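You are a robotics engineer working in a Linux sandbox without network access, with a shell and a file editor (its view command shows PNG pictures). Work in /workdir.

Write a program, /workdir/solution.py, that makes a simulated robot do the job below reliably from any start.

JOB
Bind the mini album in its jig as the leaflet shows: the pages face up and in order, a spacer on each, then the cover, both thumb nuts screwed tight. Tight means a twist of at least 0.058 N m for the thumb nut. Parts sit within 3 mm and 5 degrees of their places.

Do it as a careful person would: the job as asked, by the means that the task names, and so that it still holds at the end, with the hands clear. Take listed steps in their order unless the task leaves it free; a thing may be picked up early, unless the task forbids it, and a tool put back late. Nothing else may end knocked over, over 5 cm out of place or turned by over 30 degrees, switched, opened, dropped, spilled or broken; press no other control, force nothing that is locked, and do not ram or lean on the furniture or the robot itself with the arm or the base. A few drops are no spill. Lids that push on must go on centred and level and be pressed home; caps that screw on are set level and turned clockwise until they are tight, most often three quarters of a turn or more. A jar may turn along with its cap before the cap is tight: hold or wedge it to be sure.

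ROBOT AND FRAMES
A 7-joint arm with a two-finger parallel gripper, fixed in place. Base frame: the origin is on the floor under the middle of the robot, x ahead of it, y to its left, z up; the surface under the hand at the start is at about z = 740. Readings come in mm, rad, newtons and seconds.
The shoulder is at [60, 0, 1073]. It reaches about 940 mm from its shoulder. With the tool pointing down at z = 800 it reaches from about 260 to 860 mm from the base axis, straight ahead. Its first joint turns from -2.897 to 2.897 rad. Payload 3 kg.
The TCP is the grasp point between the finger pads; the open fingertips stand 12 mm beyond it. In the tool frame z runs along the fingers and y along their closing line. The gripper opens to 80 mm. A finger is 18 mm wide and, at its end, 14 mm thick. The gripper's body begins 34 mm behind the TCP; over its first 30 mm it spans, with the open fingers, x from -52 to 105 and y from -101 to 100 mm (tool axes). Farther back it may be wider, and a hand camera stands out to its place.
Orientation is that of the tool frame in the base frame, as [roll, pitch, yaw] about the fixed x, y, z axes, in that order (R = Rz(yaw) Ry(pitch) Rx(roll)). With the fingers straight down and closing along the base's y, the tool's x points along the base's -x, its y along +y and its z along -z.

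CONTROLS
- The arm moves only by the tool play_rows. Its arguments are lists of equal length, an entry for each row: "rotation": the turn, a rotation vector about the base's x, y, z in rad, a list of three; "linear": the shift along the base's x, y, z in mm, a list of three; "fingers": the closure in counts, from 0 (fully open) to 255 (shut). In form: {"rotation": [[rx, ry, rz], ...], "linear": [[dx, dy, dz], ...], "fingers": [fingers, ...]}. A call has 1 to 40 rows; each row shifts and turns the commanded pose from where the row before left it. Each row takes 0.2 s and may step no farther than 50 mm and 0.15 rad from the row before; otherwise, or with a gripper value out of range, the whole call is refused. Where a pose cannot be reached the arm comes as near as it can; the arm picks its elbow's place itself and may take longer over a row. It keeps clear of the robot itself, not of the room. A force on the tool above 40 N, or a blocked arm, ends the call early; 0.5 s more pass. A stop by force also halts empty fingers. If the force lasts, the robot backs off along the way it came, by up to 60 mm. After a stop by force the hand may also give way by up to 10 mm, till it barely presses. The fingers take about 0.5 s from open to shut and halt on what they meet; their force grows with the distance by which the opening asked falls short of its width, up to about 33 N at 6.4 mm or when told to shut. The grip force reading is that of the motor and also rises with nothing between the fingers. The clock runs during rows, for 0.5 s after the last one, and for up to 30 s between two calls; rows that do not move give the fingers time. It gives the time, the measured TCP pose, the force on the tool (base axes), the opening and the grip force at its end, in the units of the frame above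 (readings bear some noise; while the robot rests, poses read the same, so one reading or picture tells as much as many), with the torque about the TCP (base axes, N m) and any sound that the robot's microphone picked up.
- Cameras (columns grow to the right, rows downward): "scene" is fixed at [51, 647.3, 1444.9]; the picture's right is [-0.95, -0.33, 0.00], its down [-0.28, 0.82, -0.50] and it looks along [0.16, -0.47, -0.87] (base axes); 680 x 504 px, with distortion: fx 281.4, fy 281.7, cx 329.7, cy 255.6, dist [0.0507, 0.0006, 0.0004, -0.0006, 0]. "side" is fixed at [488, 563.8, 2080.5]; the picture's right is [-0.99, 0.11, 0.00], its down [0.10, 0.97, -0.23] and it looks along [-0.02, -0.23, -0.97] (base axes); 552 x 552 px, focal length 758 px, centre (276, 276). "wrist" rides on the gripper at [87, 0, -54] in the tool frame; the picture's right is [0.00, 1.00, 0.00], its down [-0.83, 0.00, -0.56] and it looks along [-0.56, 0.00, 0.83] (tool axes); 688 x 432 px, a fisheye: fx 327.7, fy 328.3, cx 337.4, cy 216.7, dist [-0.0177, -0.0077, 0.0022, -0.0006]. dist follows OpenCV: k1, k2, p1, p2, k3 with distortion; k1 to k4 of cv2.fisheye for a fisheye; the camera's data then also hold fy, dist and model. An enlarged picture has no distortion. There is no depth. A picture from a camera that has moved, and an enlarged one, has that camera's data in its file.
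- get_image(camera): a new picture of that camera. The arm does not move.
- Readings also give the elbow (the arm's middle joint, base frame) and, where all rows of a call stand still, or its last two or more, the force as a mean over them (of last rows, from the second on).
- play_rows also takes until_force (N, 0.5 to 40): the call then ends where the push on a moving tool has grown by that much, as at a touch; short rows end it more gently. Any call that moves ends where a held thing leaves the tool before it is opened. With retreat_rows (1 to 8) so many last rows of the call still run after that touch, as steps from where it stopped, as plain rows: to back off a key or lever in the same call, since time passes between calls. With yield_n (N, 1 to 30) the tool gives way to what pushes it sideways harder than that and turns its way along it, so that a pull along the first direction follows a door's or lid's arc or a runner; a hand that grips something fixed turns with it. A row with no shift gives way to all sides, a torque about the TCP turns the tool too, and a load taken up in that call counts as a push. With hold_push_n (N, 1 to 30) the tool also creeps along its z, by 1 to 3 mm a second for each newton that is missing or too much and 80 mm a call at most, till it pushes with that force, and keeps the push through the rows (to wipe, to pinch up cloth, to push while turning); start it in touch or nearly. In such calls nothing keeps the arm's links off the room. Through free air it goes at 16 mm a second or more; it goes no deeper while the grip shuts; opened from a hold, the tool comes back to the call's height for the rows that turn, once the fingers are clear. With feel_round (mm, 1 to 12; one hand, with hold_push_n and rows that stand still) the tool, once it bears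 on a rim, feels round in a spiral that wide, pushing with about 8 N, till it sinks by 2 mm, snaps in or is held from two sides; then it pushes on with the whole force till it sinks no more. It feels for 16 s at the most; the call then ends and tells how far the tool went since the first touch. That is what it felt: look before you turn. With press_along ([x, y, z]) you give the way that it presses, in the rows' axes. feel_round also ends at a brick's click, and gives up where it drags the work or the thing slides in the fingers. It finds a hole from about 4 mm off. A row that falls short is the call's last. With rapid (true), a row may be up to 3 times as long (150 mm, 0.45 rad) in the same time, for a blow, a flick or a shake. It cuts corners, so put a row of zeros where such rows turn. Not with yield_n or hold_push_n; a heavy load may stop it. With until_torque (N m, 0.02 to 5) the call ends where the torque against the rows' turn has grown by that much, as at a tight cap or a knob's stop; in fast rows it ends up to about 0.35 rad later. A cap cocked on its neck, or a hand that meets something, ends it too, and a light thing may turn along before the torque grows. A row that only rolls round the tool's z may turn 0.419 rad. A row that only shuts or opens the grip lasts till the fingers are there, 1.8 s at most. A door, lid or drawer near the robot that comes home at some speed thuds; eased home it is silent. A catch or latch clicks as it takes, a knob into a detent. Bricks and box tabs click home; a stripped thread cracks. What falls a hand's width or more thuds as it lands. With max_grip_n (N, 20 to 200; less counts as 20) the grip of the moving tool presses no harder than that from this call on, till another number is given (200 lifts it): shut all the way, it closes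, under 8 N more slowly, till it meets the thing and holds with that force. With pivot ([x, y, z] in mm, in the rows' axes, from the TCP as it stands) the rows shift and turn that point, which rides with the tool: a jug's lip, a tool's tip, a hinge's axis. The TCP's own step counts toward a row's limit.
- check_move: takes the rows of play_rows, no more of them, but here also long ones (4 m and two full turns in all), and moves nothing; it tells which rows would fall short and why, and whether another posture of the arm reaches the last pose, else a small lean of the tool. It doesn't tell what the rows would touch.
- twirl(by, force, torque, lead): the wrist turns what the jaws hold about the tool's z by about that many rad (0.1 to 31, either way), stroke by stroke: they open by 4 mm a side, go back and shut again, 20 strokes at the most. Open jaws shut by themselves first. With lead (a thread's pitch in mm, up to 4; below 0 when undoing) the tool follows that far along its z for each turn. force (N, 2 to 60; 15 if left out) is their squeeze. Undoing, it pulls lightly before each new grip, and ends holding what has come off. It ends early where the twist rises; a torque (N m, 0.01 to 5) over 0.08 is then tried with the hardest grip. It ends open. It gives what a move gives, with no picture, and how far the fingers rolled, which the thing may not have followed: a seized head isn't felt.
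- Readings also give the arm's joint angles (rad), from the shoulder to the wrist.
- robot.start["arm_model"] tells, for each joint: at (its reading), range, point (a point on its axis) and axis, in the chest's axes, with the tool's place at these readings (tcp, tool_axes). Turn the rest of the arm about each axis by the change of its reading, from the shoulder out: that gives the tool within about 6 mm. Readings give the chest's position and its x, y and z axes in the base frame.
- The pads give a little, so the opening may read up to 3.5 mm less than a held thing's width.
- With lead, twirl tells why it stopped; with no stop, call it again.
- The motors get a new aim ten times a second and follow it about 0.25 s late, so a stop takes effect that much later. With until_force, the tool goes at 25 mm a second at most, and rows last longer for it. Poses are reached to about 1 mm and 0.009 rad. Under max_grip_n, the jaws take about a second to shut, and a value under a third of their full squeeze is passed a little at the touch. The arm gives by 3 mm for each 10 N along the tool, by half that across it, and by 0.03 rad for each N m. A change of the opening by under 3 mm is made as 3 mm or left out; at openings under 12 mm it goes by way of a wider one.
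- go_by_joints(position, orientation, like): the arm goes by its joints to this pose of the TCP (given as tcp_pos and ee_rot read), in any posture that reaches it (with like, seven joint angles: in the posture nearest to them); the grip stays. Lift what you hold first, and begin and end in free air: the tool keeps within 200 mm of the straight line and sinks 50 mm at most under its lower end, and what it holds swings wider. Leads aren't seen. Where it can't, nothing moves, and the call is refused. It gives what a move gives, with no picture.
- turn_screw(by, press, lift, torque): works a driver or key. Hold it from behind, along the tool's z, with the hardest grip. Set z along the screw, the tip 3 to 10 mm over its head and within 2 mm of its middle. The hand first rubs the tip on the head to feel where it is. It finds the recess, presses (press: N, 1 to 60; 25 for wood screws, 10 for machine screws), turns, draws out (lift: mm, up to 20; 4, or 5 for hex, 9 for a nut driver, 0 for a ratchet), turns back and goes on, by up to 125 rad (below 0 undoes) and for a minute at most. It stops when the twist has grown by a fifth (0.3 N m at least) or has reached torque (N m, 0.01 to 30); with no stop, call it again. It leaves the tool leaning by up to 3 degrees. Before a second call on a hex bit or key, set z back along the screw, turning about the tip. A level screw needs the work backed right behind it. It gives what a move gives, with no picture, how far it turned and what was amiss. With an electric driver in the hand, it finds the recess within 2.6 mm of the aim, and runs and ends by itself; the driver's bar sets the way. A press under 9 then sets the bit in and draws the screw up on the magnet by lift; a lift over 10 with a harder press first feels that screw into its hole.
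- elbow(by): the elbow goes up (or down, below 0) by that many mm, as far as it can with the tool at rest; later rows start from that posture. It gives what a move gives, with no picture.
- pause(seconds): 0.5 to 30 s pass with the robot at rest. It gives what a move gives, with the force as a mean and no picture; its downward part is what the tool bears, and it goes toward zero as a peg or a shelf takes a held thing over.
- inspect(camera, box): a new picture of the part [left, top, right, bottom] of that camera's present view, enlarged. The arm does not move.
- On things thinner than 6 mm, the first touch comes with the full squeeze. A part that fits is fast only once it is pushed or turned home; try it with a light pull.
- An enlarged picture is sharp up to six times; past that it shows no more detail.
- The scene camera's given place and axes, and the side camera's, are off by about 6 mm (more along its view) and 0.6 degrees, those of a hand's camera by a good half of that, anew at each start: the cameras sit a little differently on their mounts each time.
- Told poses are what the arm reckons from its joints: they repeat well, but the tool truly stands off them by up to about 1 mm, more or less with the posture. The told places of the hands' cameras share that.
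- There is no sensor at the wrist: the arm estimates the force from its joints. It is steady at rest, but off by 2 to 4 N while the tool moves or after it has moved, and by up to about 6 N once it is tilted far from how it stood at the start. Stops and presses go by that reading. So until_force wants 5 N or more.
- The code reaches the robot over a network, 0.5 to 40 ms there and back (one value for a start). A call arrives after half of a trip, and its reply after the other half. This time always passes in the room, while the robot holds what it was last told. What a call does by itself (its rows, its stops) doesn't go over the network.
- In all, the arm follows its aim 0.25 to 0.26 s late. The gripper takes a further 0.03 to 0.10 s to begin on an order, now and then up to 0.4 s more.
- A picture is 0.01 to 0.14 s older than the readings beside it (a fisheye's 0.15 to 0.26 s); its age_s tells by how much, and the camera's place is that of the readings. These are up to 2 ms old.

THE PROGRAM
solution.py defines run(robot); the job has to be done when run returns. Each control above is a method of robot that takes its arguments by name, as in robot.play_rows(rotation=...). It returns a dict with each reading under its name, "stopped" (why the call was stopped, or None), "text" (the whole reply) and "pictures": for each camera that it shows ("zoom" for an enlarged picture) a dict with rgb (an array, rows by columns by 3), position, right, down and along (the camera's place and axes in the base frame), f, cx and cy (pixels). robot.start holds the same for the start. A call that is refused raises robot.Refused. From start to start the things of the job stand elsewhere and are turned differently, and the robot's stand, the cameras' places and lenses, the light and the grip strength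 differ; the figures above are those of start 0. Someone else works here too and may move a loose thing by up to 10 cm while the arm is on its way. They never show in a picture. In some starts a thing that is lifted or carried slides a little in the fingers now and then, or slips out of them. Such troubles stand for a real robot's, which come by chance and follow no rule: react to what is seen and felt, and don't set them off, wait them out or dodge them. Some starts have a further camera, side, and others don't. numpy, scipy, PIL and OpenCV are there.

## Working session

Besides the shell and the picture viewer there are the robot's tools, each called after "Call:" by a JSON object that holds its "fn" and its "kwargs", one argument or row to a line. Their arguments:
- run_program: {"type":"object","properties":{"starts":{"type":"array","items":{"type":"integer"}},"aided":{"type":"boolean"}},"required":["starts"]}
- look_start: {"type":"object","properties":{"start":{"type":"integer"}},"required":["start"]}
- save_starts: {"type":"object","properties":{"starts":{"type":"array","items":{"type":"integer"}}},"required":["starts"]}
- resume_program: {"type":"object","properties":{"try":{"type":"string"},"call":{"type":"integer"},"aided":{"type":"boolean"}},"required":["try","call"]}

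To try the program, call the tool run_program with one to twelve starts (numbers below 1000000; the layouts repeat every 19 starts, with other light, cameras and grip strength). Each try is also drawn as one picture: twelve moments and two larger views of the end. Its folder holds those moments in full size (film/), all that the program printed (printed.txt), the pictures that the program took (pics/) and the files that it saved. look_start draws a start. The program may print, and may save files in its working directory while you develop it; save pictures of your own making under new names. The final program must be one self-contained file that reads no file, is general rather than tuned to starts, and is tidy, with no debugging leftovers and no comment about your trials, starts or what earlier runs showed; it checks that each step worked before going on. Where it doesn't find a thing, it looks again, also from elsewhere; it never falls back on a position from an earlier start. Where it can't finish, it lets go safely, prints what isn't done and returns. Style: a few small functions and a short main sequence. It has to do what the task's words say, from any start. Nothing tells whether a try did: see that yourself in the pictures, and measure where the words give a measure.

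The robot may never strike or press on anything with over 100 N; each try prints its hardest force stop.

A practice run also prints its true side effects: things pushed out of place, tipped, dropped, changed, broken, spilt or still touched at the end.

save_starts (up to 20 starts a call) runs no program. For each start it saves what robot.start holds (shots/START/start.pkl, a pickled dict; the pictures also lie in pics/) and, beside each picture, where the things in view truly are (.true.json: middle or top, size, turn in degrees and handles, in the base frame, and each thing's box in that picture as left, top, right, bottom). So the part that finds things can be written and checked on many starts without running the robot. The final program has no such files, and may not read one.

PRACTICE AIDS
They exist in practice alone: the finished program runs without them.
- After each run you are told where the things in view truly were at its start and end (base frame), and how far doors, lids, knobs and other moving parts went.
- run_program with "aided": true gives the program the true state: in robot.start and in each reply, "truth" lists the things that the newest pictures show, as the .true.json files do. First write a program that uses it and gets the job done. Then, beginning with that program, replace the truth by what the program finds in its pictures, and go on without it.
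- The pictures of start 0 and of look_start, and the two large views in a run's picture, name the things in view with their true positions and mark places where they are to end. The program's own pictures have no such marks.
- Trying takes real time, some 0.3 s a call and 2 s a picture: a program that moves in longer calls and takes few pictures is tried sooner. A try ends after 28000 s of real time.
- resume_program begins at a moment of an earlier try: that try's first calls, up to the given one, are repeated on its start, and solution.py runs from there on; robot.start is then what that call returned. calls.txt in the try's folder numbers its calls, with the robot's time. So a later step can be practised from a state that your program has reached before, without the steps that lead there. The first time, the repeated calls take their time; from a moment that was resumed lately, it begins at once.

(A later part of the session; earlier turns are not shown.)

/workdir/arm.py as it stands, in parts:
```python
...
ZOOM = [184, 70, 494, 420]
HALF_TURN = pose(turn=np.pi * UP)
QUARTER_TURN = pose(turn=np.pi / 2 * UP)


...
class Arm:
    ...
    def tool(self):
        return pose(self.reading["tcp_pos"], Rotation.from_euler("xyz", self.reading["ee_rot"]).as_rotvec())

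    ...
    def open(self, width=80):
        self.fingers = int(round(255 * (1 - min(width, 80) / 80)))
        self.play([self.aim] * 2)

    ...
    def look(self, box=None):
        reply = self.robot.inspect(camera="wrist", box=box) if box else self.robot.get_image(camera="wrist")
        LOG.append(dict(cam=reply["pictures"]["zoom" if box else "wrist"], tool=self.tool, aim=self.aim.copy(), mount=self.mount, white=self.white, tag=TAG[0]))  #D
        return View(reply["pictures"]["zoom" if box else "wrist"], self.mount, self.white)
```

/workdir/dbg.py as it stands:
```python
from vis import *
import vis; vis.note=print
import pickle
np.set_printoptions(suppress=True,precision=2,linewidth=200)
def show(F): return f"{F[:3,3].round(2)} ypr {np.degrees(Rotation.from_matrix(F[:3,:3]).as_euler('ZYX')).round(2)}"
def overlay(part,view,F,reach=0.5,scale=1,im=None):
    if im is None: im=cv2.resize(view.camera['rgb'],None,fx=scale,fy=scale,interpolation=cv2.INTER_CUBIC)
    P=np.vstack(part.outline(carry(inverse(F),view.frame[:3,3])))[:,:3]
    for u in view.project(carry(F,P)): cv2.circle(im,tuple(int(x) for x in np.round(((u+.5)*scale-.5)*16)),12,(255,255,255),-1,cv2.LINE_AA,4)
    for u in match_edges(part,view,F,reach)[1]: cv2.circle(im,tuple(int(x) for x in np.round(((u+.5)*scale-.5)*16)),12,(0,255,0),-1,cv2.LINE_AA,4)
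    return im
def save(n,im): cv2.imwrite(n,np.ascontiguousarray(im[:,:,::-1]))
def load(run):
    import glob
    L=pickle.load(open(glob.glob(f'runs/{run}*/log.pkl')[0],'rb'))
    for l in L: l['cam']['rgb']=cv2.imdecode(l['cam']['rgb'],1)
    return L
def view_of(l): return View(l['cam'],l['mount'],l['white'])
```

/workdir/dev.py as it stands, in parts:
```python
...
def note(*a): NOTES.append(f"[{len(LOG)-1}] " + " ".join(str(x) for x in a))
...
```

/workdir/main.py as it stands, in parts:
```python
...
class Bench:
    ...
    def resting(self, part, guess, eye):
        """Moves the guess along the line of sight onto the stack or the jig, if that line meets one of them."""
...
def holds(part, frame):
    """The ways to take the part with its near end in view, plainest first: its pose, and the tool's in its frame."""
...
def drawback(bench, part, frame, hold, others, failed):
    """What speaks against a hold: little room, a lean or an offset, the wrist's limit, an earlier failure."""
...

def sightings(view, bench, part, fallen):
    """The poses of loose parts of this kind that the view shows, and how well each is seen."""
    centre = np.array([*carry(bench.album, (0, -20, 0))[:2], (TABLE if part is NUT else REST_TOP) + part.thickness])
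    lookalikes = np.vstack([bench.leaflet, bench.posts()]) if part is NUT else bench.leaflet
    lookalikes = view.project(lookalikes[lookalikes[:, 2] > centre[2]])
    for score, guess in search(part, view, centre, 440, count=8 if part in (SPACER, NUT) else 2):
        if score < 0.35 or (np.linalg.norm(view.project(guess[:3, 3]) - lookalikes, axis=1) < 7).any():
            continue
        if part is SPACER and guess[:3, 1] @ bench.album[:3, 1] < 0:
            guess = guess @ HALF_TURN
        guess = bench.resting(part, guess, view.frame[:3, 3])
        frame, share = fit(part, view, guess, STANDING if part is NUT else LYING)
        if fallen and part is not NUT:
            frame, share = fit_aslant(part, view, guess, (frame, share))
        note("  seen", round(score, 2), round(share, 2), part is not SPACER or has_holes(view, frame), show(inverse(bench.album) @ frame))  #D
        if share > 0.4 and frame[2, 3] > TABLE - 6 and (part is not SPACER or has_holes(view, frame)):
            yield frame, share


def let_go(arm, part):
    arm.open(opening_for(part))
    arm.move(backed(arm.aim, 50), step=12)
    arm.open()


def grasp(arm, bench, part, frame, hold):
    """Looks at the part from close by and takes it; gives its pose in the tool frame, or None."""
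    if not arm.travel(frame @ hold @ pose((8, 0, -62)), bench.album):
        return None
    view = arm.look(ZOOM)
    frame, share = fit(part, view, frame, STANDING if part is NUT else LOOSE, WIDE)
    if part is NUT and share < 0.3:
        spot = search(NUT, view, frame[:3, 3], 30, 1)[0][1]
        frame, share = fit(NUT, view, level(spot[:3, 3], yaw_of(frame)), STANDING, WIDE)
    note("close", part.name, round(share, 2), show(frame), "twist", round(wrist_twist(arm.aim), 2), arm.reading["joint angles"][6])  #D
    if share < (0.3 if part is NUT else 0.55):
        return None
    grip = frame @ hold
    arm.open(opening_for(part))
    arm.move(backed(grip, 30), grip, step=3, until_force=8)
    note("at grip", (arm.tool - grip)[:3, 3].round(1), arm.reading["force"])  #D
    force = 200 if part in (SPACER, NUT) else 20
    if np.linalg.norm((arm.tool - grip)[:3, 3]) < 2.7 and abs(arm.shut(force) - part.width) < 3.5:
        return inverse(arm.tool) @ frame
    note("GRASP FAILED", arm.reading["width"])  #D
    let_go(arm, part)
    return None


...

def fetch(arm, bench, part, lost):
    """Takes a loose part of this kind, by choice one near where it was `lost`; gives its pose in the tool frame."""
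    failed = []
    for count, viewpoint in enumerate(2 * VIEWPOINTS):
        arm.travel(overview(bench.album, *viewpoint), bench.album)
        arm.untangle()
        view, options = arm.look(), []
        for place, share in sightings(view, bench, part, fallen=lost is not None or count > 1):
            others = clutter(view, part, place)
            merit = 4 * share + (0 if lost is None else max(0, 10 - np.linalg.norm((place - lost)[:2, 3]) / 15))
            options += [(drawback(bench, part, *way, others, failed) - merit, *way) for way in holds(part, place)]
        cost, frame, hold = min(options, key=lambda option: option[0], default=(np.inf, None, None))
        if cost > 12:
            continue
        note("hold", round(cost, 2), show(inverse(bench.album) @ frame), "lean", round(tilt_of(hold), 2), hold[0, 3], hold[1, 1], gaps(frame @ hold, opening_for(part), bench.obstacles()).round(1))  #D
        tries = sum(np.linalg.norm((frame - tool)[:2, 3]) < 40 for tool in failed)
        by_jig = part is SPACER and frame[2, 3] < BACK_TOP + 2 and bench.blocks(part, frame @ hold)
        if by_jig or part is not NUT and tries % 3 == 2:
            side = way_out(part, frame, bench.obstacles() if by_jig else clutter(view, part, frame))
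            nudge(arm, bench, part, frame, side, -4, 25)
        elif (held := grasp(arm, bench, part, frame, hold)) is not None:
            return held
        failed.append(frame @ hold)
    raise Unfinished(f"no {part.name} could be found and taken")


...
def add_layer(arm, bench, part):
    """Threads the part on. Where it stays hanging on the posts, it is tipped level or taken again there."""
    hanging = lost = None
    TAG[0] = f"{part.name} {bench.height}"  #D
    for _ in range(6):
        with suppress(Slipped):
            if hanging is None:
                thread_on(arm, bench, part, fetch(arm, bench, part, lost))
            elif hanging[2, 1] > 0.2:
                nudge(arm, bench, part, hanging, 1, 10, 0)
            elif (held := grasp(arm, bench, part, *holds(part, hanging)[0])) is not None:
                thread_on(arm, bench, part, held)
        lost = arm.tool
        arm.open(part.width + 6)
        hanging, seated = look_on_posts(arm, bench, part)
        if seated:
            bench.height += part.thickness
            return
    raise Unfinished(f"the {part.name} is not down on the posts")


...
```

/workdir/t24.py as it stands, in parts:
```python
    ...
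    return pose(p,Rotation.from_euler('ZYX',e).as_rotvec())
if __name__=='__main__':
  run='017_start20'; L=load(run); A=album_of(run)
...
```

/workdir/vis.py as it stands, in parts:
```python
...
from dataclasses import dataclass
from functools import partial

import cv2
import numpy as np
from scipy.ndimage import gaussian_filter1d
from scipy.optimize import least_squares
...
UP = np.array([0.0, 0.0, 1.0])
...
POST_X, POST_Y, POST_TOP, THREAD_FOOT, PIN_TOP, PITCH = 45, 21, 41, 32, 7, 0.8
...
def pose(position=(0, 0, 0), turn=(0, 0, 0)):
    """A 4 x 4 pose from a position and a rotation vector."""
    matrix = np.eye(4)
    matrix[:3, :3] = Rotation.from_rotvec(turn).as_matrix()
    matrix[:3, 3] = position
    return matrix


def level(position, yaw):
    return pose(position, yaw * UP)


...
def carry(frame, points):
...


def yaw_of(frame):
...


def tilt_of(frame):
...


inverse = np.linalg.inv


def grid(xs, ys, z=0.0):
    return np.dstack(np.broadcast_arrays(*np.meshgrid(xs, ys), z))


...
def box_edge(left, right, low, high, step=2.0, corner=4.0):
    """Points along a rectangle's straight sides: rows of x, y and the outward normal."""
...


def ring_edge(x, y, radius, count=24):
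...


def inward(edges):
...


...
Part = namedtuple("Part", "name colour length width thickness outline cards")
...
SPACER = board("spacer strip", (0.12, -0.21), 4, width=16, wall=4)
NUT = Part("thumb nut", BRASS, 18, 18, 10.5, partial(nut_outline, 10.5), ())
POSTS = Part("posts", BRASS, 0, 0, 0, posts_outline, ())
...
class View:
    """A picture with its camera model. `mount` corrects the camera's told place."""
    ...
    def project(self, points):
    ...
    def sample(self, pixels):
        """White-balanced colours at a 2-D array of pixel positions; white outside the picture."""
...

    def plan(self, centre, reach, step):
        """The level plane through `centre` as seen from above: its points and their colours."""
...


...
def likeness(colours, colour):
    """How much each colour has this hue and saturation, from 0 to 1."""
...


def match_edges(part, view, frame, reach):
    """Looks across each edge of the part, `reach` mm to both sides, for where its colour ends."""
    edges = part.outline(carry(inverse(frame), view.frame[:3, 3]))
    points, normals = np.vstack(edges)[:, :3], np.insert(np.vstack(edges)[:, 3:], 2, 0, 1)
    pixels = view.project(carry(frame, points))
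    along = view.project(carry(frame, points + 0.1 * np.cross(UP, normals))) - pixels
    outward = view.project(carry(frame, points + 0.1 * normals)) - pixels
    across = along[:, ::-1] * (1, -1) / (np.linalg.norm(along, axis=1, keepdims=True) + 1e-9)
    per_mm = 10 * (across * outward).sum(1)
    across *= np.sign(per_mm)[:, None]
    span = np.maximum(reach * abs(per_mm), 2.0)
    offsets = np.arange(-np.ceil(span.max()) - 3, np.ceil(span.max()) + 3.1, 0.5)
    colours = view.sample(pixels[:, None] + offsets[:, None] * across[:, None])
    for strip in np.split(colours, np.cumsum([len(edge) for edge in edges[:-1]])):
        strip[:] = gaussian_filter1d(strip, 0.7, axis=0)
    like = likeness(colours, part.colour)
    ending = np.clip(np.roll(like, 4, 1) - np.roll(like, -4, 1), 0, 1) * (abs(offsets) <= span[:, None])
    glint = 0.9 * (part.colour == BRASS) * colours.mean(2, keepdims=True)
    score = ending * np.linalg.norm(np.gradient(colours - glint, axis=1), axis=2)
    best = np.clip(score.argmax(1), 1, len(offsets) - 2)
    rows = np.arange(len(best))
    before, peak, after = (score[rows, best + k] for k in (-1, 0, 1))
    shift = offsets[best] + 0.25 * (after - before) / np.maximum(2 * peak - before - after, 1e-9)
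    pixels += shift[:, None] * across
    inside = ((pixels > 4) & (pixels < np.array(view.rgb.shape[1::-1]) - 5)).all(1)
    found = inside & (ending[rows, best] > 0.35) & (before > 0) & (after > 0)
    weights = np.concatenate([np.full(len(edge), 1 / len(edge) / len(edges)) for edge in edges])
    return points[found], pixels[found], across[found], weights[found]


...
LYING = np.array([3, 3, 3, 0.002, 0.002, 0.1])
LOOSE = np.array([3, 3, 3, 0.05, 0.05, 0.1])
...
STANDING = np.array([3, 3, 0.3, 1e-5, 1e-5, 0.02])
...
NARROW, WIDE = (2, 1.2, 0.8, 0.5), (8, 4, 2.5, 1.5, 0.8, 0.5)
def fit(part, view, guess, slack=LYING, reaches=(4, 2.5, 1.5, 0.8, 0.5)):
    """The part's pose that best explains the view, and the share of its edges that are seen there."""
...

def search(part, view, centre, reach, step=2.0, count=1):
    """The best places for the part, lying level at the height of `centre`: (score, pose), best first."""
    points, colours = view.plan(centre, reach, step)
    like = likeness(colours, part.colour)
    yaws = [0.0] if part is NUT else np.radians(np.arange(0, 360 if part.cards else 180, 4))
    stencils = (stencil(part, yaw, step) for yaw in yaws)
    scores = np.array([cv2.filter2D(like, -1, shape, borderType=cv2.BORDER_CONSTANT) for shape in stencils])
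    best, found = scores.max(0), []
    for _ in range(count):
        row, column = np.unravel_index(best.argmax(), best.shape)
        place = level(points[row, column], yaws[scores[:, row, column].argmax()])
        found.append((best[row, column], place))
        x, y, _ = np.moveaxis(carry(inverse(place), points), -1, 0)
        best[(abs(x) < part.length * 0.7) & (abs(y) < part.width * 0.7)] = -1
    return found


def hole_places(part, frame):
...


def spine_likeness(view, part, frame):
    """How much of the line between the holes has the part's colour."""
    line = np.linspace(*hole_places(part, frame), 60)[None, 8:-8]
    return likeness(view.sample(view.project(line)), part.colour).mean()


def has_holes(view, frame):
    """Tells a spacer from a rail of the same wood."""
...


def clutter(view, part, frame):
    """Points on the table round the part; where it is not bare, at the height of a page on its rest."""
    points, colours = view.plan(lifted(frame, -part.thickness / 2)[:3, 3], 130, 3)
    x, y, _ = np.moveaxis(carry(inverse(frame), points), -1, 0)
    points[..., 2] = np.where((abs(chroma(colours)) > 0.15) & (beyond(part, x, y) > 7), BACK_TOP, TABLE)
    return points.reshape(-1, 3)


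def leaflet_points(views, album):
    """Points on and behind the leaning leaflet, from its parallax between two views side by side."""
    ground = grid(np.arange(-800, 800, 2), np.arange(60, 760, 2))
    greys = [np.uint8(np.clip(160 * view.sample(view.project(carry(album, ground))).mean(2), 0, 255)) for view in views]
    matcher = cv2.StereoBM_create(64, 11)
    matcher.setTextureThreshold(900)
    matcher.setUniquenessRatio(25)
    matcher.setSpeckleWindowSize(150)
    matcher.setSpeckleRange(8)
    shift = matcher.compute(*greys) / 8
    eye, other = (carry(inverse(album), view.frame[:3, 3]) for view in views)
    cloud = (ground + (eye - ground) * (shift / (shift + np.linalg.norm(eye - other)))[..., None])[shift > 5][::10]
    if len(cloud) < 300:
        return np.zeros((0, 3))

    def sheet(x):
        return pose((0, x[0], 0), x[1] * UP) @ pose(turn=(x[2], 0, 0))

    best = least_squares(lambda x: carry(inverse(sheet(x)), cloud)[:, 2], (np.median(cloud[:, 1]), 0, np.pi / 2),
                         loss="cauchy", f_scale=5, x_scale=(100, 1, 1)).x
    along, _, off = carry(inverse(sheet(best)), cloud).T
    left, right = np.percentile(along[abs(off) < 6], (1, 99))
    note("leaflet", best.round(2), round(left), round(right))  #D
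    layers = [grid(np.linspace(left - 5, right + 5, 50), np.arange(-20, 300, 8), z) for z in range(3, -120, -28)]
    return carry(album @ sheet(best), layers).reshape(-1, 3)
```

View /workdir/v/a.png

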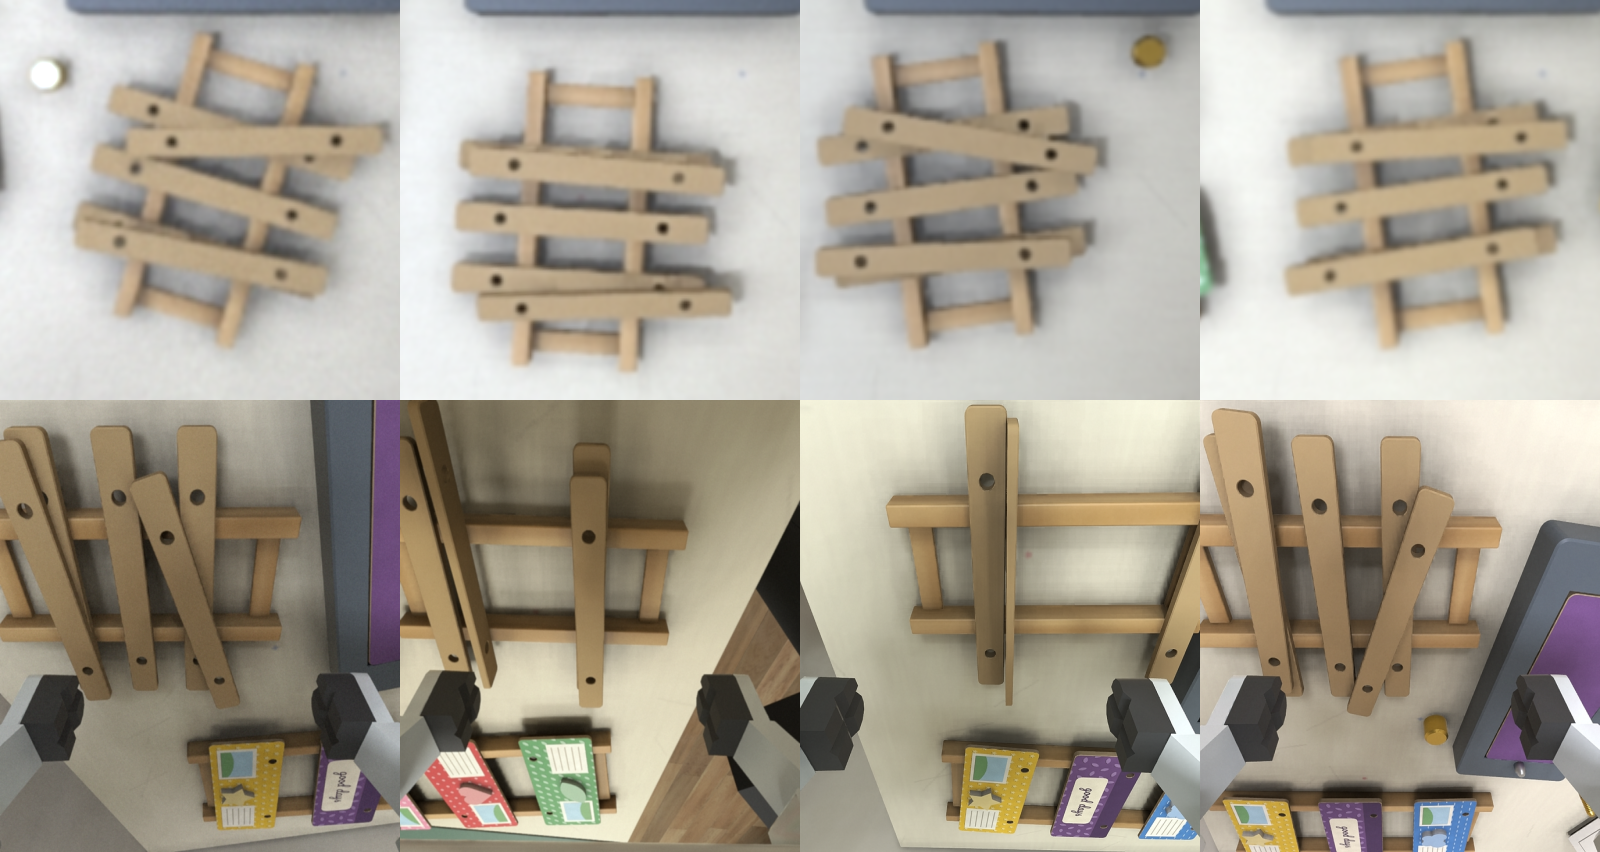

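```bash
cd /workdir && python - <<'EOF'
s=open('vis.py').read()
s=s.replace('''NUT = Part("thumb nut"''','''# Where a spacer lies on others its colour does not end; its top face shows by the shade round it and in its holes.
PILED = SPACER._replace(outline=partial(flat_outline, box_edge(-70, 70, -7.7, 7.7) + inward(
    ring_edge(-POST_X, 0, 3.6) + ring_edge(POST_X, 0, 3.6)), 0))
NUT = Part("thumb nut"''')
s=s.replace('''    ending = np.clip(np.roll(like, 4, 1) - np.roll(like, -4, 1), 0, 1) * (abs(offsets) <= span[:, None])
''','''    ending = np.roll(like, 4, 1) - np.roll(like, -4, 1)
    if part is PILED:
        ending = np.roll(like, 4, 1) * -30 * np.gradient(np.log(colours.mean(2)), axis=1)
    ending = np.clip(ending, 0, 1) * (abs(offsets) <= span[:, None])
''')
s=s.replace('''def search(part, view''','''def hole_pairs(colours, yaws, step):
    """For each yaw, how clearly two dark spots with wood all round them lie a spacer's holes apart."""
    def beside(image, by, angle):
        return shift(image, by / step * np.array([np.sin(angle), np.cos(angle)]), order=1)

    shade, wood = colours.mean(2), likeness(colours, SPACER.colour)
    ring = np.min([beside(shade * (wood > 0.5), 5.5, angle) for angle in np.arange(8) * np.pi / 4], 0)
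    holes = cv2.dilate(np.clip(3 * (ring / shade - 1.05), 0, 1), np.ones((2, 2)))
    return np.array([np.minimum(beside(holes, POST_X, yaw), beside(holes, -POST_X, yaw)) for yaw in yaws])


def search(part, view''')
s=s.replace('''    best, found = scores.max(0), []
''','''    if part is SPACER:
        scores += hole_pairs(colours, yaws, step)
    best, found = scores.max(0), []
''')
s=s.replace("import gaussian_filter1d","import gaussian_filter1d, shift")
s=s.replace("    shift = offsets[best] +","    offset = offsets[best] +").replace("pixels += shift[:, None] * across","pixels += offset[:, None] * across")
s=s.replace("    shift = matcher.compute(*greys) / 8","    parallax = matcher.compute(*greys) / 8").replace("(shift / (shift + np.linalg.norm(eye - other)))[..., None])[shift > 5][::10]","(parallax / (parallax + np.linalg.norm(eye - other)))[..., None])[parallax > 5][::10]")
open('vis.py','w').write(s)
EOF
cat > t44.py <<'EOF'
from dbg import *
import sys,time,re
def getL(s):
    L=pickle.load(open(f'runs/043_start{s}/log.pkl','rb'))
    return L
def V(l):
    c=dict(l['cam']); c['rgb']=cv2.imdecode(c['rgb'],1); return View(c,l['mount'],l['white'])
if __name__=='__main__':
  for s in map(int,sys.argv[1:]):
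    L=getL(s); A,_=pickle.load(open(f'runs/043_start{s}/bench.pkl','rb'))
    print('==',s,[re.sub(r'\s+',' ',l.split('top')[1])[:40] for l in open(f'runs/043_start{s}/notes.txt') if 'PILE' in l])
    for k in (12,):
        v=V(L[k]); t=time.time()
        c=np.array([*carry(A,(0,-20,0))[:2],756])
        R=search(SPACER,v,c,440,count=8); print('t',round(time.time()-t,2))
        for sc,g in R:
            if sc<0.5: continue
            f,q=fit(SPACER,v,g); f2,q2=fit(PILED,v,g,LYING*(1,1,2,1,1,1),NARROW)
            P=lambda F:(lambda G:f"{G[:3,3].round(1)} {(np.degrees(yaw_of(G))+90)%180-90:.1f}")(inverse(A)@F)
            print(f"{sc:.2f} {P(g)} | {q:.2f} {int(has_holes(v,f))} {P(f)} | {q2:.2f} {int(has_holes(v,f2))} {P(f2)}")
EOF
python t44.py 3 10 11 19 20 9
```

```text
== 3 [' [ -20.83 -181.11 -0.25] ypr [-11.45 0.0', ' [ 8.92 -115.96 0.68] ypr [0.67 0.02 0.0']
t 1.1
1.74 [ -12.  -146.    -3.2] -16.0 | 0.86 1 [ -12.3 -145.9   -2.6] -16.6 | 0.56 1 [ -13.3 -146.2   -6.2] -16.4
1.69 [ -20.  -180.    -3.2] -12.0 | 0.71 1 [ -19.8 -181.3    0.5] -11.6 | 0.55 1 [ -20.  -181.5   -0.6] -10.8
1.56 [  -2.  -114.    -3.1] -16.0 | 0.75 1 [  -2.8 -113.4   -1.5] -16.3 | 0.33 1 [  -2.4 -113.5   -7.8] -16.3
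0.73 [  -6.  -128.    -3.2] -36.0 | 0.36 0 [  -4.9 -130.1   -1.8] -35.0 | 0.20 1 [  -6.2 -127.5    5.3] -37.3
== 10 [' [ -18.49 -205.59 -1.3 ] ypr [1.95 0. 0.', ' [ -22.47 -132.77 0.69] ypr [-4.57 0.01 ']
t 1.1
1.59 [ -29.8 -162.    -2.8] -1.9 | 0.89 1 [ -30.8 -163.8   -5. ] -3.3 | 0.69 1 [ -31.3 -163.2   -4.2] -3.4
1.49 [ -33.7 -196.1   -2.9] -1.9 | 0.46 1 [ -32.7 -198.    -2.9] -2.8 | 0.49 1 [ -33.  -198.3   -8.3] -3.0
1.48 [ -17.7 -208.    -2.9] 2.1 | 0.72 1 [ -18.2 -207.4   -1.4] 1.2 | 0.44 1 [ -18.4 -210.8   -5.9] 1.2
1.46 [ -23.8 -132.    -2.8] -5.9 | 0.47 0 [ -27.7 -133.5   -1.3] -4.7 | 0.90 1 [ -22.5 -134.3   -1.9] -4.7
1.23 [ -27.8 -146.    -2.8] -21.9 | 0.29 1 [ -26.2 -147.    -2.3] -20.6 | 0.37 1 [ -27.1 -148.1   -5.6] -22.4
0.78 [ -25.7 -184.    -2.8] 30.1 | 0.27 0 [ -24.7 -184.    -3.3] 26.8 | 0.19 1 [ -25.3 -186.    -1.9] 29.7
== 11 [' [ -51.7 -180.19 -0.52] ypr [2.41 0.04 0', ' [ -36.85 -116.15 0.16] ypr [-9.57 0.05 ']
t 1.09
1.66 [ -48.  -148.    -2.7] 6.0 | 0.76 1 [ -47.5 -148.4   -3.7] 7.4 | 0.71 1 [ -47.8 -148.8   -6. ] 7.7
1.65 [ -52.  -182.    -2.7] 2.0 | 0.54 1 [ -52.5 -182.8   -3.1] 2.9 | 0.75 1 [ -52.1 -181.9   -2.1] 2.4
1.59 [ -52.  -114.    -2.7] 6.0 | 0.72 1 [ -51.9 -114.7   -2.9] 7.7 | 0.52 1 [ -52.  -115.1   -4. ] 8.0
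1.14 [ -44.  -126.    -2.7] -22.0 | 0.17 0 [ -40.2 -125.    -3.7] -22.3 | 0.34 1 [ -43.7 -127.3  -15.4] -21.8
1.12 [ -52.  -166.    -2.7] -18.0 | 0.42 0 [ -48.3 -166.6   -3.1] -13.1 | 0.36 1 [ -49.7 -167.8   -6.7] -16.9
== 19 [' [ -13.87 -182.78 0.53] ypr [ 9.38 -0.05', ' [ 2.08 -117.4 0.47] ypr [ 3.07 -0.05 0.']
t 1.02
1.77 [  -7.9 -147.3   -2.9] 9.3 | 0.81 1 [  -8.  -148.2   -2.9] 8.1 | 0.64 1 [  -7.7 -148.7   -6.8] 8.3
1.72 [ -14.8 -182.7   -2.9] 9.3 | 0.62 1 [ -14.3 -184.2   -1.9] 9.4 | 0.65 1 [ -14.  -184.5   -4.2] 9.7
1.54 [   1.9 -117.6   -2.9] 1.3 | 0.48 1 [   2.  -117.8   -1.9] 3.3 | 0.68 1 [   1.5 -118.2   -2.8] 3.4
1.00 [ -10.7 -164.3   -2.9] -14.7 | 0.21 0 [  -8.6 -164.1   -3.3] -13.2 | 0.27 1 [ -11.5 -165.9   -8.8] -15.4
0.56 [  -3.8 -128.9   -2.9] -14.7 | 0.28 0 [  -6.9 -130.3   -2.9] -12.6 | 0.12 0 [  -5.1 -128.2   -4.1] -17.4
== 20 [' [ -22.22 -164.33 -0.41] ypr [0.78 0.03 ']
t 1.08
1.83 [-29.6 -66.7  -2.5] 1.2 | 0.92 1 [-29.1 -66.8  -4.9] 2.1 | 0.75 1 [-29.4 -66.9  -4.8] 2.1
1.81 [ -26.7 -100.7   -2.6] 1.2 | 0.92 1 [ -28.  -101.1   -4.1] 1.9 | 0.73 1 [ -28.1 -101.1   -4.6] 2.1
1.81 [ -26.6 -134.6   -2.6] 1.2 | 0.89 1 [ -26.8 -135.2   -3.2] 1.8 | 0.81 1 [ -26.8 -135.1   -3.4] 2.0
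1.68 [ -22.2 -164.3   -2.6] 1.2 | 0.63 1 [ -23.4 -164.7    3.6] 1.0 | 0.82 1 [ -22.5 -164.8   -1.9] 1.1
1.21 [ -23.7 -148.8   -2.6] 21.2 | 0.34 1 [ -24.  -150.1   -2.3] 19.2 | 0.49 1 [ -24.7 -149.5    0.4] 20.5
0.76 [-28.1 -82.3  -2.5] 21.2 | 0.22 0 [-26.4 -81.6  -2.1] 19.9 | 0.32 1 [-27.4 -84.    8.3] 22.7
0.76 [ -28.  -116.2   -2.6] 21.2 | 0.26 0 [ -24.9 -117.3   -1.5] 21.5 | 0.25 0 [ -26.8 -115.2    5.1] 21.4
== 9 [' [ -16.44 -171.84 1.08] ypr [-11.62 0.05']
t 1.14
1.78 [  5.8 -70.9  -2.7] -8.8 | 0.91 1 [  6.4 -70.9  -4.3] -10.5 | 0.72 1 [  6.9 -70.9  -7.4] -10.5
1.77 [  -6.7 -137.4   -2.7] -8.8 | 0.82 1 [  -5.7 -138.2   -3.9] -10.5 | 0.60 1 [  -6.1 -138.5   -8.2] -10.3
1.76 [  -1.1 -103.4   -2.7] -8.8 | 0.92 1 [   1.  -104.6   -1.9] -10.4 | 0.59 1 [  -0.8 -104.3   -4.2] -10.5
1.60 [ -16.4 -172.8   -2.8] -12.8 | 0.75 1 [ -14.5 -172.3    4.6] -11.2 | 0.72 1 [ -16.3 -173.7   -1.7] -11.5
0.83 [  -3.9 -120.4   -2.7] -32.8 | 0.17 0 [  -4.9 -120.1   -2.7] -31.4 | 0.18 1 [  -3.1 -120.5    5.6] -31.7
0.70 [  1.7 -89.3  -2.7] 11.2 | 0.25 0 [  0.7 -88.7  -2.6] 8.9 | 0.14 0 [  0.2 -89.8  -3.7] 9.4
0.58 [ -12.3 -157.2   -2.7] -36.8 | 0.08 0 [ -13.7 -158.9   -2.4] -39.5 | 0.21 1 [ -11.5 -156.1    1.8] -35.1
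```

```bash
cd /workdir && python - <<'EOF'
s=open('vis.py').read()
a=s.index('def hole_pairs'); b=s.index('def search(part, view')
s=s[:a]+s[b:]
s=s.replace('''    if part is SPACER:
        scores += hole_pairs(colours, yaws, step)
''','')
s=s.replace("import gaussian_filter1d, shift","import gaussian_filter1d")
s=s.replace("    offset = offsets[best] +","    shift = offsets[best] +").replace("pixels += offset[:, None] * across","pixels += shift[:, None] * across")
s=s.replace("    parallax = matcher.compute(*greys) / 8","    shift = matcher.compute(*greys) / 8").replace("(parallax / (parallax + np.linalg.norm(eye - other)))[..., None])[parallax > 5][::10]","(shift / (shift + np.linalg.norm(eye - other)))[..., None])[shift > 5][::10]")
s=s.replace('''def clutter(view''','''def by_holes(view, centre, reach):
    """Level spacers found by their pairs of dark holes, whose distance tells the height; this works on a pile, too."""
    points, colours = view.plan(centre, reach, 1)
    shade, eye = colours.mean(2), view.frame[:3, 3]
    ring = cv2.circle(np.zeros((13, 13), np.uint8), (6, 6), 6, 1)
    darkness = np.clip(cv2.erode(shade * (likeness(colours, SPACER.colour) > 0.5), ring) / shade - 1.15, 0, 0.2)
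    labels, count = label(darkness)
    spots = [points[labels == k].mean(0) for k in range(1, count + 1)]
    for one, other in combinations(spots, 2):
        x, y, _ = other - one
        scale = 2 * POST_X / np.hypot(x, y)
        frame = level(eye + scale * ((one + other) / 2 - eye), np.arctan2(y, x))
        if abs(frame[2, 3] - centre[2]) < 15:
            face = carry(frame, grid((-66, -56, -34, -22, -11, 0, 11, 22, 34, 56, 66), (-5, 0, 5)))
            if likeness(view.sample(view.project(face)), SPACER.colour).min() > 0.5:
                yield frame


def clutter(view''')
s=s.replace("import gaussian_filter1d","import gaussian_filter1d, label").replace("from functools import partial\n","from functools import partial\nfrom itertools import combinations\n")
open('vis.py','w').write(s)
EOF
cat > t45.py <<'EOF'
from t44 import *
for s in map(int,sys.argv[1:]):
    L=getL(s); A,_=pickle.load(open(f'runs/043_start{s}/bench.pkl','rb'))
    N=open(f'runs/043_start{s}/notes.txt').read().splitlines()
    print('==',s,[re.sub(r'\s+',' ',l.split('top')[1])[:36] for l in N if 'PILE' in l])
    P=lambda F:(lambda G:f"[{G[0,3]:.1f} {G[1,3]:.1f} {G[2,3]:.1f}|{(np.degrees(yaw_of(G))+90)%180-90:.1f}]")(inverse(A)@F)
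    for k in (12,13,15):
        v=V(L[k]); t=time.time()
        c=np.array([*carry(A,(0,-20,0))[:2],756])
        R=list(by_holes(v,c,440)); print(k,round(time.time()-t,2),*[P(g) for g in R])
    for l in [l for l in N if ' close ' in l][2:4]:
        k=int(l[1:].split(']')[0]); v=V(L[k]); c=carry(L[k]['tool'],(-8,0,54)); c[2]=756
        for g in by_holes(v,c,90):
            f,q=fit(SPACER,v,g,LOOSE,WIDE); f2,q2=fit(PILED,v,g,LOOSE,NARROW)
            print('  close',k,P(g),f'{q:.2f}',P(f),f'{q2:.2f}',P(f2),round(np.degrees(tilt_of(f2)),1))
EOF
python t45.py 3 10 11 19 20
```

```text
== 3 [' [ -20.83 -181.11 -0.25] ypr [-11.45', ' [ 8.92 -115.96 0.68] ypr [0.67 0.02']
12 0.24 [-19.8 -181.4 0.1|-11.7] [-12.8 -145.2 -0.9|-16.6] [-3.0 -113.6 -2.0|-17.0] [9.5 -117.3 1.5|0.5]
13 0.17 [-20.5 -180.8 0.3|-11.8] [-12.5 -145.3 -1.7|-16.9] [-2.4 -113.7 -1.0|-16.9] [9.3 -117.5 0.8|0.4]
15 0.14
  close 19 [-13.6 -145.5 -2.4|-16.7] 0.80 [-13.3 -145.8 -3.5|-16.5] 0.58 [-13.9 -144.9 -1.4|-17.1] 1.5
  close 19 [-4.8 -113.7 -1.2|-17.4] 0.70 [-3.8 -113.1 -2.4|-16.6] 0.49 [-3.4 -112.9 -3.9|-16.4] 1.1
  close 19 [7.6 -117.0 2.6|0.7] 0.67 [8.6 -117.2 1.6|0.5] 0.64 [7.4 -116.5 3.8|0.0] 1.9
  close 21 [-19.9 -176.6 -0.4|-18.1] 0.57 [-19.1 -177.0 0.5|-15.7] 0.36 [-19.3 -176.8 0.1|-15.7] 2.7
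  close 21 [-17.1 -174.9 1.7|-16.5] 0.55 [-18.0 -175.7 3.2|-14.5] 0.36 [-19.2 -176.7 0.2|-15.6] 3.6
  close 21 [-12.7 -145.3 -3.0|-15.3] 0.81 [-12.6 -145.4 -3.4|-15.1] 0.60 [-11.6 -145.0 -1.2|-14.6] 2.4
  close 21 [-3.3 -112.3 -2.6|-17.2] 0.70 [-3.1 -111.9 -2.4|-16.6] 0.45 [-2.7 -112.0 -1.4|-16.2] 1.3
  close 21 [9.2 -116.2 1.5|0.3] 0.47 [6.9 -115.9 0.3|0.0] 0.44 [9.0 -116.4 1.3|0.2] 1.7
== 10 [' [ -18.49 -205.59 -1.3 ] ypr [1.95 0', ' [ -22.47 -132.77 0.69] ypr [-4.57 0']
12 0.18 [-18.3 -208.1 -0.6|1.7] [-22.2 -133.9 -0.3|-4.6] [-30.6 -162.6 -2.6|-3.7] [-32.3 -196.4 -1.7|-2.9]
13 0.19 [-21.7 -133.3 2.4|-4.9] [-30.0 -162.4 -1.2|-3.6]
15 0.14
  close 19 [-21.0 -205.6 3.9|1.2] 0.46 [-34.6 -188.8 35.1|-7.0] 0.57 [-17.6 -207.9 -0.8|2.1] 13.0
  close 19 [-22.4 -132.6 1.3|-4.7] 0.66 [-31.7 -134.5 11.4|-4.1] 0.63 [-22.9 -133.8 2.9|-4.4] 0.8
  close 19 [-31.3 -162.4 -2.0|-3.1] 0.85 [-30.5 -162.5 -2.9|-3.3] 0.63 [-30.2 -162.5 -4.2|-3.3] 1.6
  close 19 [-33.5 -195.3 -1.4|-2.3] 0.49 [-32.5 -196.4 -2.8|-3.2] 0.48 [-33.1 -195.5 -0.7|-3.4] 1.8
  close 21 [-21.5 -131.9 1.6|-4.7] 0.44 [-20.9 -127.3 3.1|-4.5] 0.61 [-22.1 -132.1 2.2|-4.8] 3.2
  close 21 [-30.9 -162.0 -3.1|-3.0] 0.82 [-30.8 -162.1 -4.5|-3.4] 0.58 [-30.7 -162.0 -4.0|-3.2] 1.3
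  close 21 [-33.2 -195.3 -3.2|-2.3] 0.46 [-32.5 -196.1 -3.3|-3.3] 0.36 [-33.8 -196.0 -5.3|-3.7] 3.5
== 11 [' [ -51.7 -180.19 -0.52] ypr [2.41 0.', ' [ -36.85 -116.15 0.16] ypr [-9.57 0']
12 0.15 [-36.6 -116.7 3.3|-9.7] [-47.3 -148.0 -2.2|7.4] [-51.4 -181.2 1.2|2.7] [-51.7 -114.1 -1.6|7.0]
13 0.14 [-36.6 -116.7 0.7|-9.5] [-47.1 -147.8 -2.7|7.7] [-50.9 -114.0 -1.1|7.0] [-50.9 -180.7 1.6|2.5]
15 0.12
  close 19 [-37.9 -116.5 2.0|-9.2] 0.68 [-37.0 -116.5 1.2|-9.4] 0.61 [-36.8 -116.3 0.2|-9.6] 4.1
  close 19 [-52.3 -180.5 1.4|2.5] 0.55 [-51.8 -180.1 3.5|2.7] 0.74 [-52.1 -179.8 2.9|2.2] 1.4
  close 19 [-47.9 -147.4 -3.0|7.7] 0.82 [-47.4 -147.6 -3.2|7.5] 0.63 [-47.1 -147.4 -4.6|7.6] 1.1
  close 19 [-53.3 -114.0 -1.7|7.7] 0.65 [-53.1 -115.7 1.5|8.6] 0.55 [-52.6 -114.6 -1.3|8.2] 1.5
  close 21 [-38.2 -116.4 2.3|-9.3] 0.68 [-36.0 -115.9 -0.7|-9.9] 0.63 [-38.3 -117.0 3.5|-9.3] 1.4
  close 21 [-48.8 -147.5 -1.9|7.9] 0.78 [-47.1 -147.9 -4.2|8.0] 0.65 [-48.6 -147.1 -0.8|7.5] 1.5
  close 21 [-53.5 -114.0 -1.4|8.1] 0.70 [-52.3 -113.5 -2.1|7.7] 0.46 [-51.7 -113.3 -4.2|7.8] 1.1
== 19 [' [ -13.87 -182.78 0.53] ypr [ 9.38 -', ' [ 2.08 -117.4 0.47] ypr [ 3.07 -0.0']
12 0.19 [-13.7 -183.2 2.0|9.4] [-8.3 -147.4 -0.7|8.0] [1.3 -117.8 1.3|3.2]
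13 0.17 [-14.6 -183.2 1.8|9.6] [-8.8 -147.9 -1.9|8.2] [1.2 -117.8 3.0|3.3]
15 0.14
  close 19 [-14.3 -183.2 1.0|9.7] 0.67 [-16.2 -179.9 11.0|8.1] 0.77 [-14.6 -182.4 3.0|9.1] 1.5
  close 19 [-8.7 -147.7 -2.8|8.6] 0.84 [-8.6 -147.7 -2.4|8.1] 0.82 [-8.1 -147.6 -4.3|8.2] 1.3
  close 19 [1.2 -117.1 0.9|3.3] 0.21 [0.3 -113.6 1.9|8.4] 0.64 [0.6 -117.9 2.1|3.6] 2.6
  close 21 [-13.6 -182.8 1.5|9.2] 0.62 [-2.4 -179.8 5.3|8.3] 0.52 [-12.3 -181.8 3.9|10.0] 2.9
  close 21 [-8.3 -147.4 -2.3|8.2] 0.61 [-8.0 -147.4 -2.3|8.1] 0.57 [-8.6 -147.6 -4.2|8.3] 1.0
  close 21 [-14.8 -98.0 -2.0|7.2] 0.63 [-17.0 -95.4 -8.4|8.8] 0.54 [-15.4 -97.5 -3.6|7.3] 2.7
== 20 [' [ -22.22 -164.33 -0.41] ypr [0.78 0']
12 0.19 [-22.2 -164.8 0.1|0.9] [-26.6 -134.5 -1.6|1.8] [-27.8 -100.8 -2.6|2.1] [-29.1 -66.8 -3.2|1.7]
13 0.18 [-22.4 -164.0 1.9|1.0] [-26.6 -134.2 -1.7|1.8] [-28.0 -100.4 -1.9|1.9] [-28.8 -66.9 -0.9|1.9]
15 0.17 [-29.3 -66.7 -3.1|2.0]
  close 19 [-22.9 -164.4 1.4|1.2] 0.79 [-28.6 -159.6 10.5|-0.7] 0.61 [-23.0 -162.7 3.0|0.5] 1.8
  close 19 [-27.3 -134.2 -2.4|1.9] 0.83 [-26.8 -134.6 -3.6|2.2] 0.65 [-27.5 -133.7 -1.1|1.7] 1.5
  close 19 [-28.7 -100.6 -2.0|2.2] 0.85 [-28.2 -100.4 -2.5|2.0] 0.60 [-27.9 -100.4 -4.0|2.0] 1.1
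  close 19 [-29.2 -66.1 -2.9|2.1] 0.80 [-29.1 -66.1 -4.1|1.7] 0.76 [-29.8 -67.0 -1.0|2.3] 1.1
  close 26 [-23.0 -164.0 1.6|1.2] 0.81 [-30.0 -161.0 15.9|-0.5] 0.64 [-23.1 -163.2 3.1|0.7] 2.2
  close 26 [-27.1 -134.4 -2.4|1.9] 0.86 [-27.1 -134.3 -2.6|2.0] 0.60 [-26.7 -134.3 -4.1|2.1] 1.1
  close 26 [-30.0 -66.5 -2.2|2.0] 0.73 [-30.6 -70.2 3.2|4.4] 0.79 [-29.2 -65.9 -3.8|1.6] 4.7
```

```bash
cd /workdir && python - <<'EOF'
s=open('vis.py').read()
a=s.index('# Where a spacer lies on others'); b=s.index('NUT = Part("thumb nut"')
s=s[:a]+s[b:]
s=s.replace('''    ending = np.roll(like, 4, 1) - np.roll(like, -4, 1)
    if part is PILED:
        ending = np.roll(like, 4, 1) * -30 * np.gradient(np.log(colours.mean(2)), axis=1)
    ending = np.clip(ending, 0, 1) * (abs(offsets) <= span[:, None])
''','''    ending = np.clip(np.roll(like, 4, 1) - np.roll(like, -4, 1), 0, 1) * (abs(offsets) <= span[:, None])
''')
a=s.index('def by_holes'); b=s.index('def clutter(view')
s=s[:a]+'''def by_holes(view, centre, reach):
    """Level spacers, found by their pairs of dark holes. Unlike the outline, these show on a pile, too."""
    points, colours = view.plan(centre, reach, 1)
    shade, eye = colours.mean(2), view.frame[:3, 3]
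    ring = cv2.circle(np.zeros((13, 13), np.uint8), (6, 6), 6, 1)
    labels, count = label(cv2.erode(shade * (likeness(colours, SPACER.colour) > 0.5), ring) > 1.15 * shade)
    face = grid((-66, -56, -34, -22, -11, 0, 11, 22, 34, 56, 66), (-5, 0, 5))
    for one, other in combinations([points[labels == k + 1].mean(0) for k in range(count)], 2):
        x, y, _ = other - one
        frame = level(eye + ((one + other) / 2 - eye) * 2 * POST_X / np.hypot(x, y) - 0.8 * UP, np.arctan2(y, x))
        wood = likeness(view.sample(view.project(carry(frame, face))), SPACER.colour)
        if abs(frame[2, 3] - centre[2]) < 15 and wood.min() > 0.5:
            yield frame


def aligned(frame, model):
    """A spacer's pose, turned end for end if that brings its y nearer to the model's."""
    return frame if frame[:3, 1] @ model[:3, 1] > 0 else frame @ HALF_TURN


def fit_close(part, view, guess):
    """The part's pose in a view from close by, or None. A spacer's holes overrule an outline that they do not fit."""
    frame, share = fit(part, view, guess, STANDING if part is NUT else LOOSE, WIDE)
    if part is NUT and share < 0.3:
        spot = search(NUT, view, frame[:3, 3], 30, 1)[0][1]
        frame, share = fit(NUT, view, level(spot[:3, 3], yaw_of(frame)), STANDING, WIDE)
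    note("close", part.name, round(share, 2), show(frame))  #D
    if part is SPACER:
        pairs = [aligned(pair, guess) for pair in by_holes(view, guess[:3, 3], 70)]
        pair = min(pairs, key=partial(apart, guess), default=None)
        if pair is not None: note("  holes", round(apart(pair, guess), 1), round(apart(pair, frame), 1), show(pair))  #D
        if pair is not None and apart(pair, guess) < 8:
            if share < 0.55 or tilt_of(frame) < 0.08 and apart(pair, frame) > 3:
                note("  BY HOLES")  #D
                return pair
    return frame if share >= (0.3 if part is NUT else 0.55) else None


'''+s[b:]
s=s.replace('''def spine_likeness(view''','''def apart(one, other):
    """How far two poses of a spacer lie apart at its holes."""
    return np.linalg.norm(hole_places(SPACER, one) - hole_places(SPACER, other), axis=1).max()


def spine_likeness(view''')
s=s.replace('''inverse = np.linalg.inv
''','''inverse = np.linalg.inv
HALF_TURN = pose(turn=np.pi * UP)
QUARTER_TURN = pose(turn=np.pi / 2 * UP)
''')
open('vis.py','w').write(s)

s=open('arm.py').read()
s=s.replace('''HALF_TURN = pose(turn=np.pi * UP)
QUARTER_TURN = pose(turn=np.pi / 2 * UP)
''','')
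open('arm.py','w').write(s)

s=open('main.py').read()
s=s.replace('''def sightings(view, bench''','''def best_hold(bench, part, frame, others=np.zeros((0, 3)), failed=()):
    """The hold with the least drawback: that drawback, the part's pose, and the tool's in its frame."""
    return min(((drawback(bench, part, *way, others, failed), *way) for way in holds(part, frame)), key=itemgetter(0))


def sightings(view, bench''')
s=s.replace('''    """The poses of loose parts of this kind that the view shows, and how well each is seen."""''','''    """The poses of loose parts of this kind that the view shows, rated by how well each is seen or how high it lies."""''')
s=s.replace('''        if part is SPACER and guess[:3, 1] @ bench.album[:3, 1] < 0:
            guess = guess @ HALF_TURN
        guess = bench.resting(part, guess, view.frame[:3, 3])
''','''        guess = bench.resting(part, aligned(guess, bench.album) if part is SPACER else guess, view.frame[:3, 3])
''')
s=s.replace('''            yield frame, share


def let_go''','''            yield frame, share
    if part is SPACER:
        for frame in by_holes(view, centre, 440):
            note("  pair", show(inverse(bench.album) @ frame))  #D
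            yield aligned(frame, bench.album), 0.6 + 0.4 * np.clip(frame[2, 3] - centre[2] - 2, 0, 2)


def let_go''')
a=s.index('    view = arm.look(ZOOM)\n    frame, share = fit(part, view, frame, STANDING'); b=s.index('    grip = frame @ hold\n')
s=s[:a]+'''    frame = fit_close(part, arm.look(ZOOM), frame)
    if frame is None:
        return None
'''+s[b:]
s=s.replace('''        for place, share in sightings(view, bench, part, fallen=lost is not None or count > 1):
            others = clutter(view, part, place)
            merit = 4 * share + (0 if lost is None else max(0, 10 - np.linalg.norm((place - lost)[:2, 3]) / 15))
            options += [(drawback(bench, part, *way, others, failed) - merit, *way) for way in holds(part, place)]
        cost, frame, hold = min(options, key=lambda option: option[0], default=(np.inf, None, None))
''','''        for place, rating in sightings(view, bench, part, fallen=lost is not None or count > 1):
            cost, frame, hold = best_hold(bench, part, place, clutter(view, part, place), failed)
            options.append((cost - 4 * rating - priority(bench, part, place, lost), frame, hold))
        cost, frame, hold = min(options, key=itemgetter(0), default=(np.inf, None, None))
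''')
s=s.replace('''def fetch(arm, bench, part, lost):
    """Takes a loose part of this kind, by choice one near where it was `lost`; gives its pose in the tool frame."""
''','''def priority(bench, part, place, lost):
    """A part near where one was `lost` comes first; then the spacer by the jig, so none is carried over the others."""
    found_again = 0 if lost is None else max(0, 10 - np.linalg.norm((place - lost)[:2, 3]) / 15)
    return found_again + (part is SPACER) * max(0, 6 - np.linalg.norm((place - bench.album)[:2, 3]) / 40)


def fetch(arm, bench, part, lost):
    """Takes a loose part of this kind, drawing it free first if need be; gives its pose in the tool frame."""
''')
s=s.replace('''        tries = sum(np.linalg.norm((frame - tool)[:2, 3]) < 40 for tool in failed)
''','''        tries = sum((abs(carry(inverse(frame), tool[:3, 3])[:2]) < (40, 12)).all() for tool in failed)
''')
s=s.replace("grasp(arm, bench, part, *holds(part, hanging)[0])","grasp(arm, bench, part, *best_hold(bench, part, hanging)[1:])")
open('main.py','w').write(s)
s=open('vis.py').read()
s=s.replace("from itertools import combinations\n","from itertools import combinations\nfrom operator import itemgetter\n")
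open('vis.py','w').write(s)
EOF
cat > t46.py <<'EOF'
# fit_close on every spacer close look of ordinary runs: how often do the holes overrule the outline?
from t44 import *
import glob,vis
vis.note=lambda *a:None
n=0;D=[]
for d in sorted(glob.glob('runs/03[569]_*')):
    try: L=pickle.load(open(d+'/log.pkl','rb'))
    except OSError: continue
    for l in open(d+'/notes.txt'):
        if ' close spacer' not in l: continue
        k=int(l[1:].split(']')[0]); q=float(l.split()[3])
        p,a=[[float(x) for x in g.split()] for g in re.findall(r'\[([^\]]*)\]',l)[1:3]]
        F=pose(p,Rotation.from_euler('ZYX',a,degrees=True).as_rotvec()); v=V(L[k])
        pairs=[aligned(x,F) for x in by_holes(v,F[:3,3],70)]
        pr=min(pairs,key=partial(apart,F),default=None); n+=1
        if pr is None or apart(pr,F)>2.5: print(d,k,q,round(tilt_of(F),3),None if pr is None else (round(apart(pr,F),1),(inverse(F)@pr)[:3,3].round(1)))
        else: D.append([*(inverse(L[k]['tool'])[:3,:3]@(pr-F)[:3,3]),apart(pr,F)])
print(n,np.mean(D,0),np.std(D,0))
EOF
python t46.py
```

```text
Traceback (most recent call last):
  File "/workdir/t46.py", line 11, in <module>
    k=int(l[1:].split(']')[0]); q=float(l.split()[3])
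                                  ~~~~~^^^^^^^^^^^^^^
ValueError: could not convert string to float: 'strip'
```

```bash
cd /workdir && sed -i 's/q=float(l.split()\[3\])/q=float(l.split()[4])/' t46.py && python t46.py; ls runs/035_*/log.pkl runs/036_*/log.pkl 2>/dev/null | wc -l
```

```text
5 [ 0.25 -0.22  0.76  1.18] [0.19 0.03 0.36 0.32]
0
```

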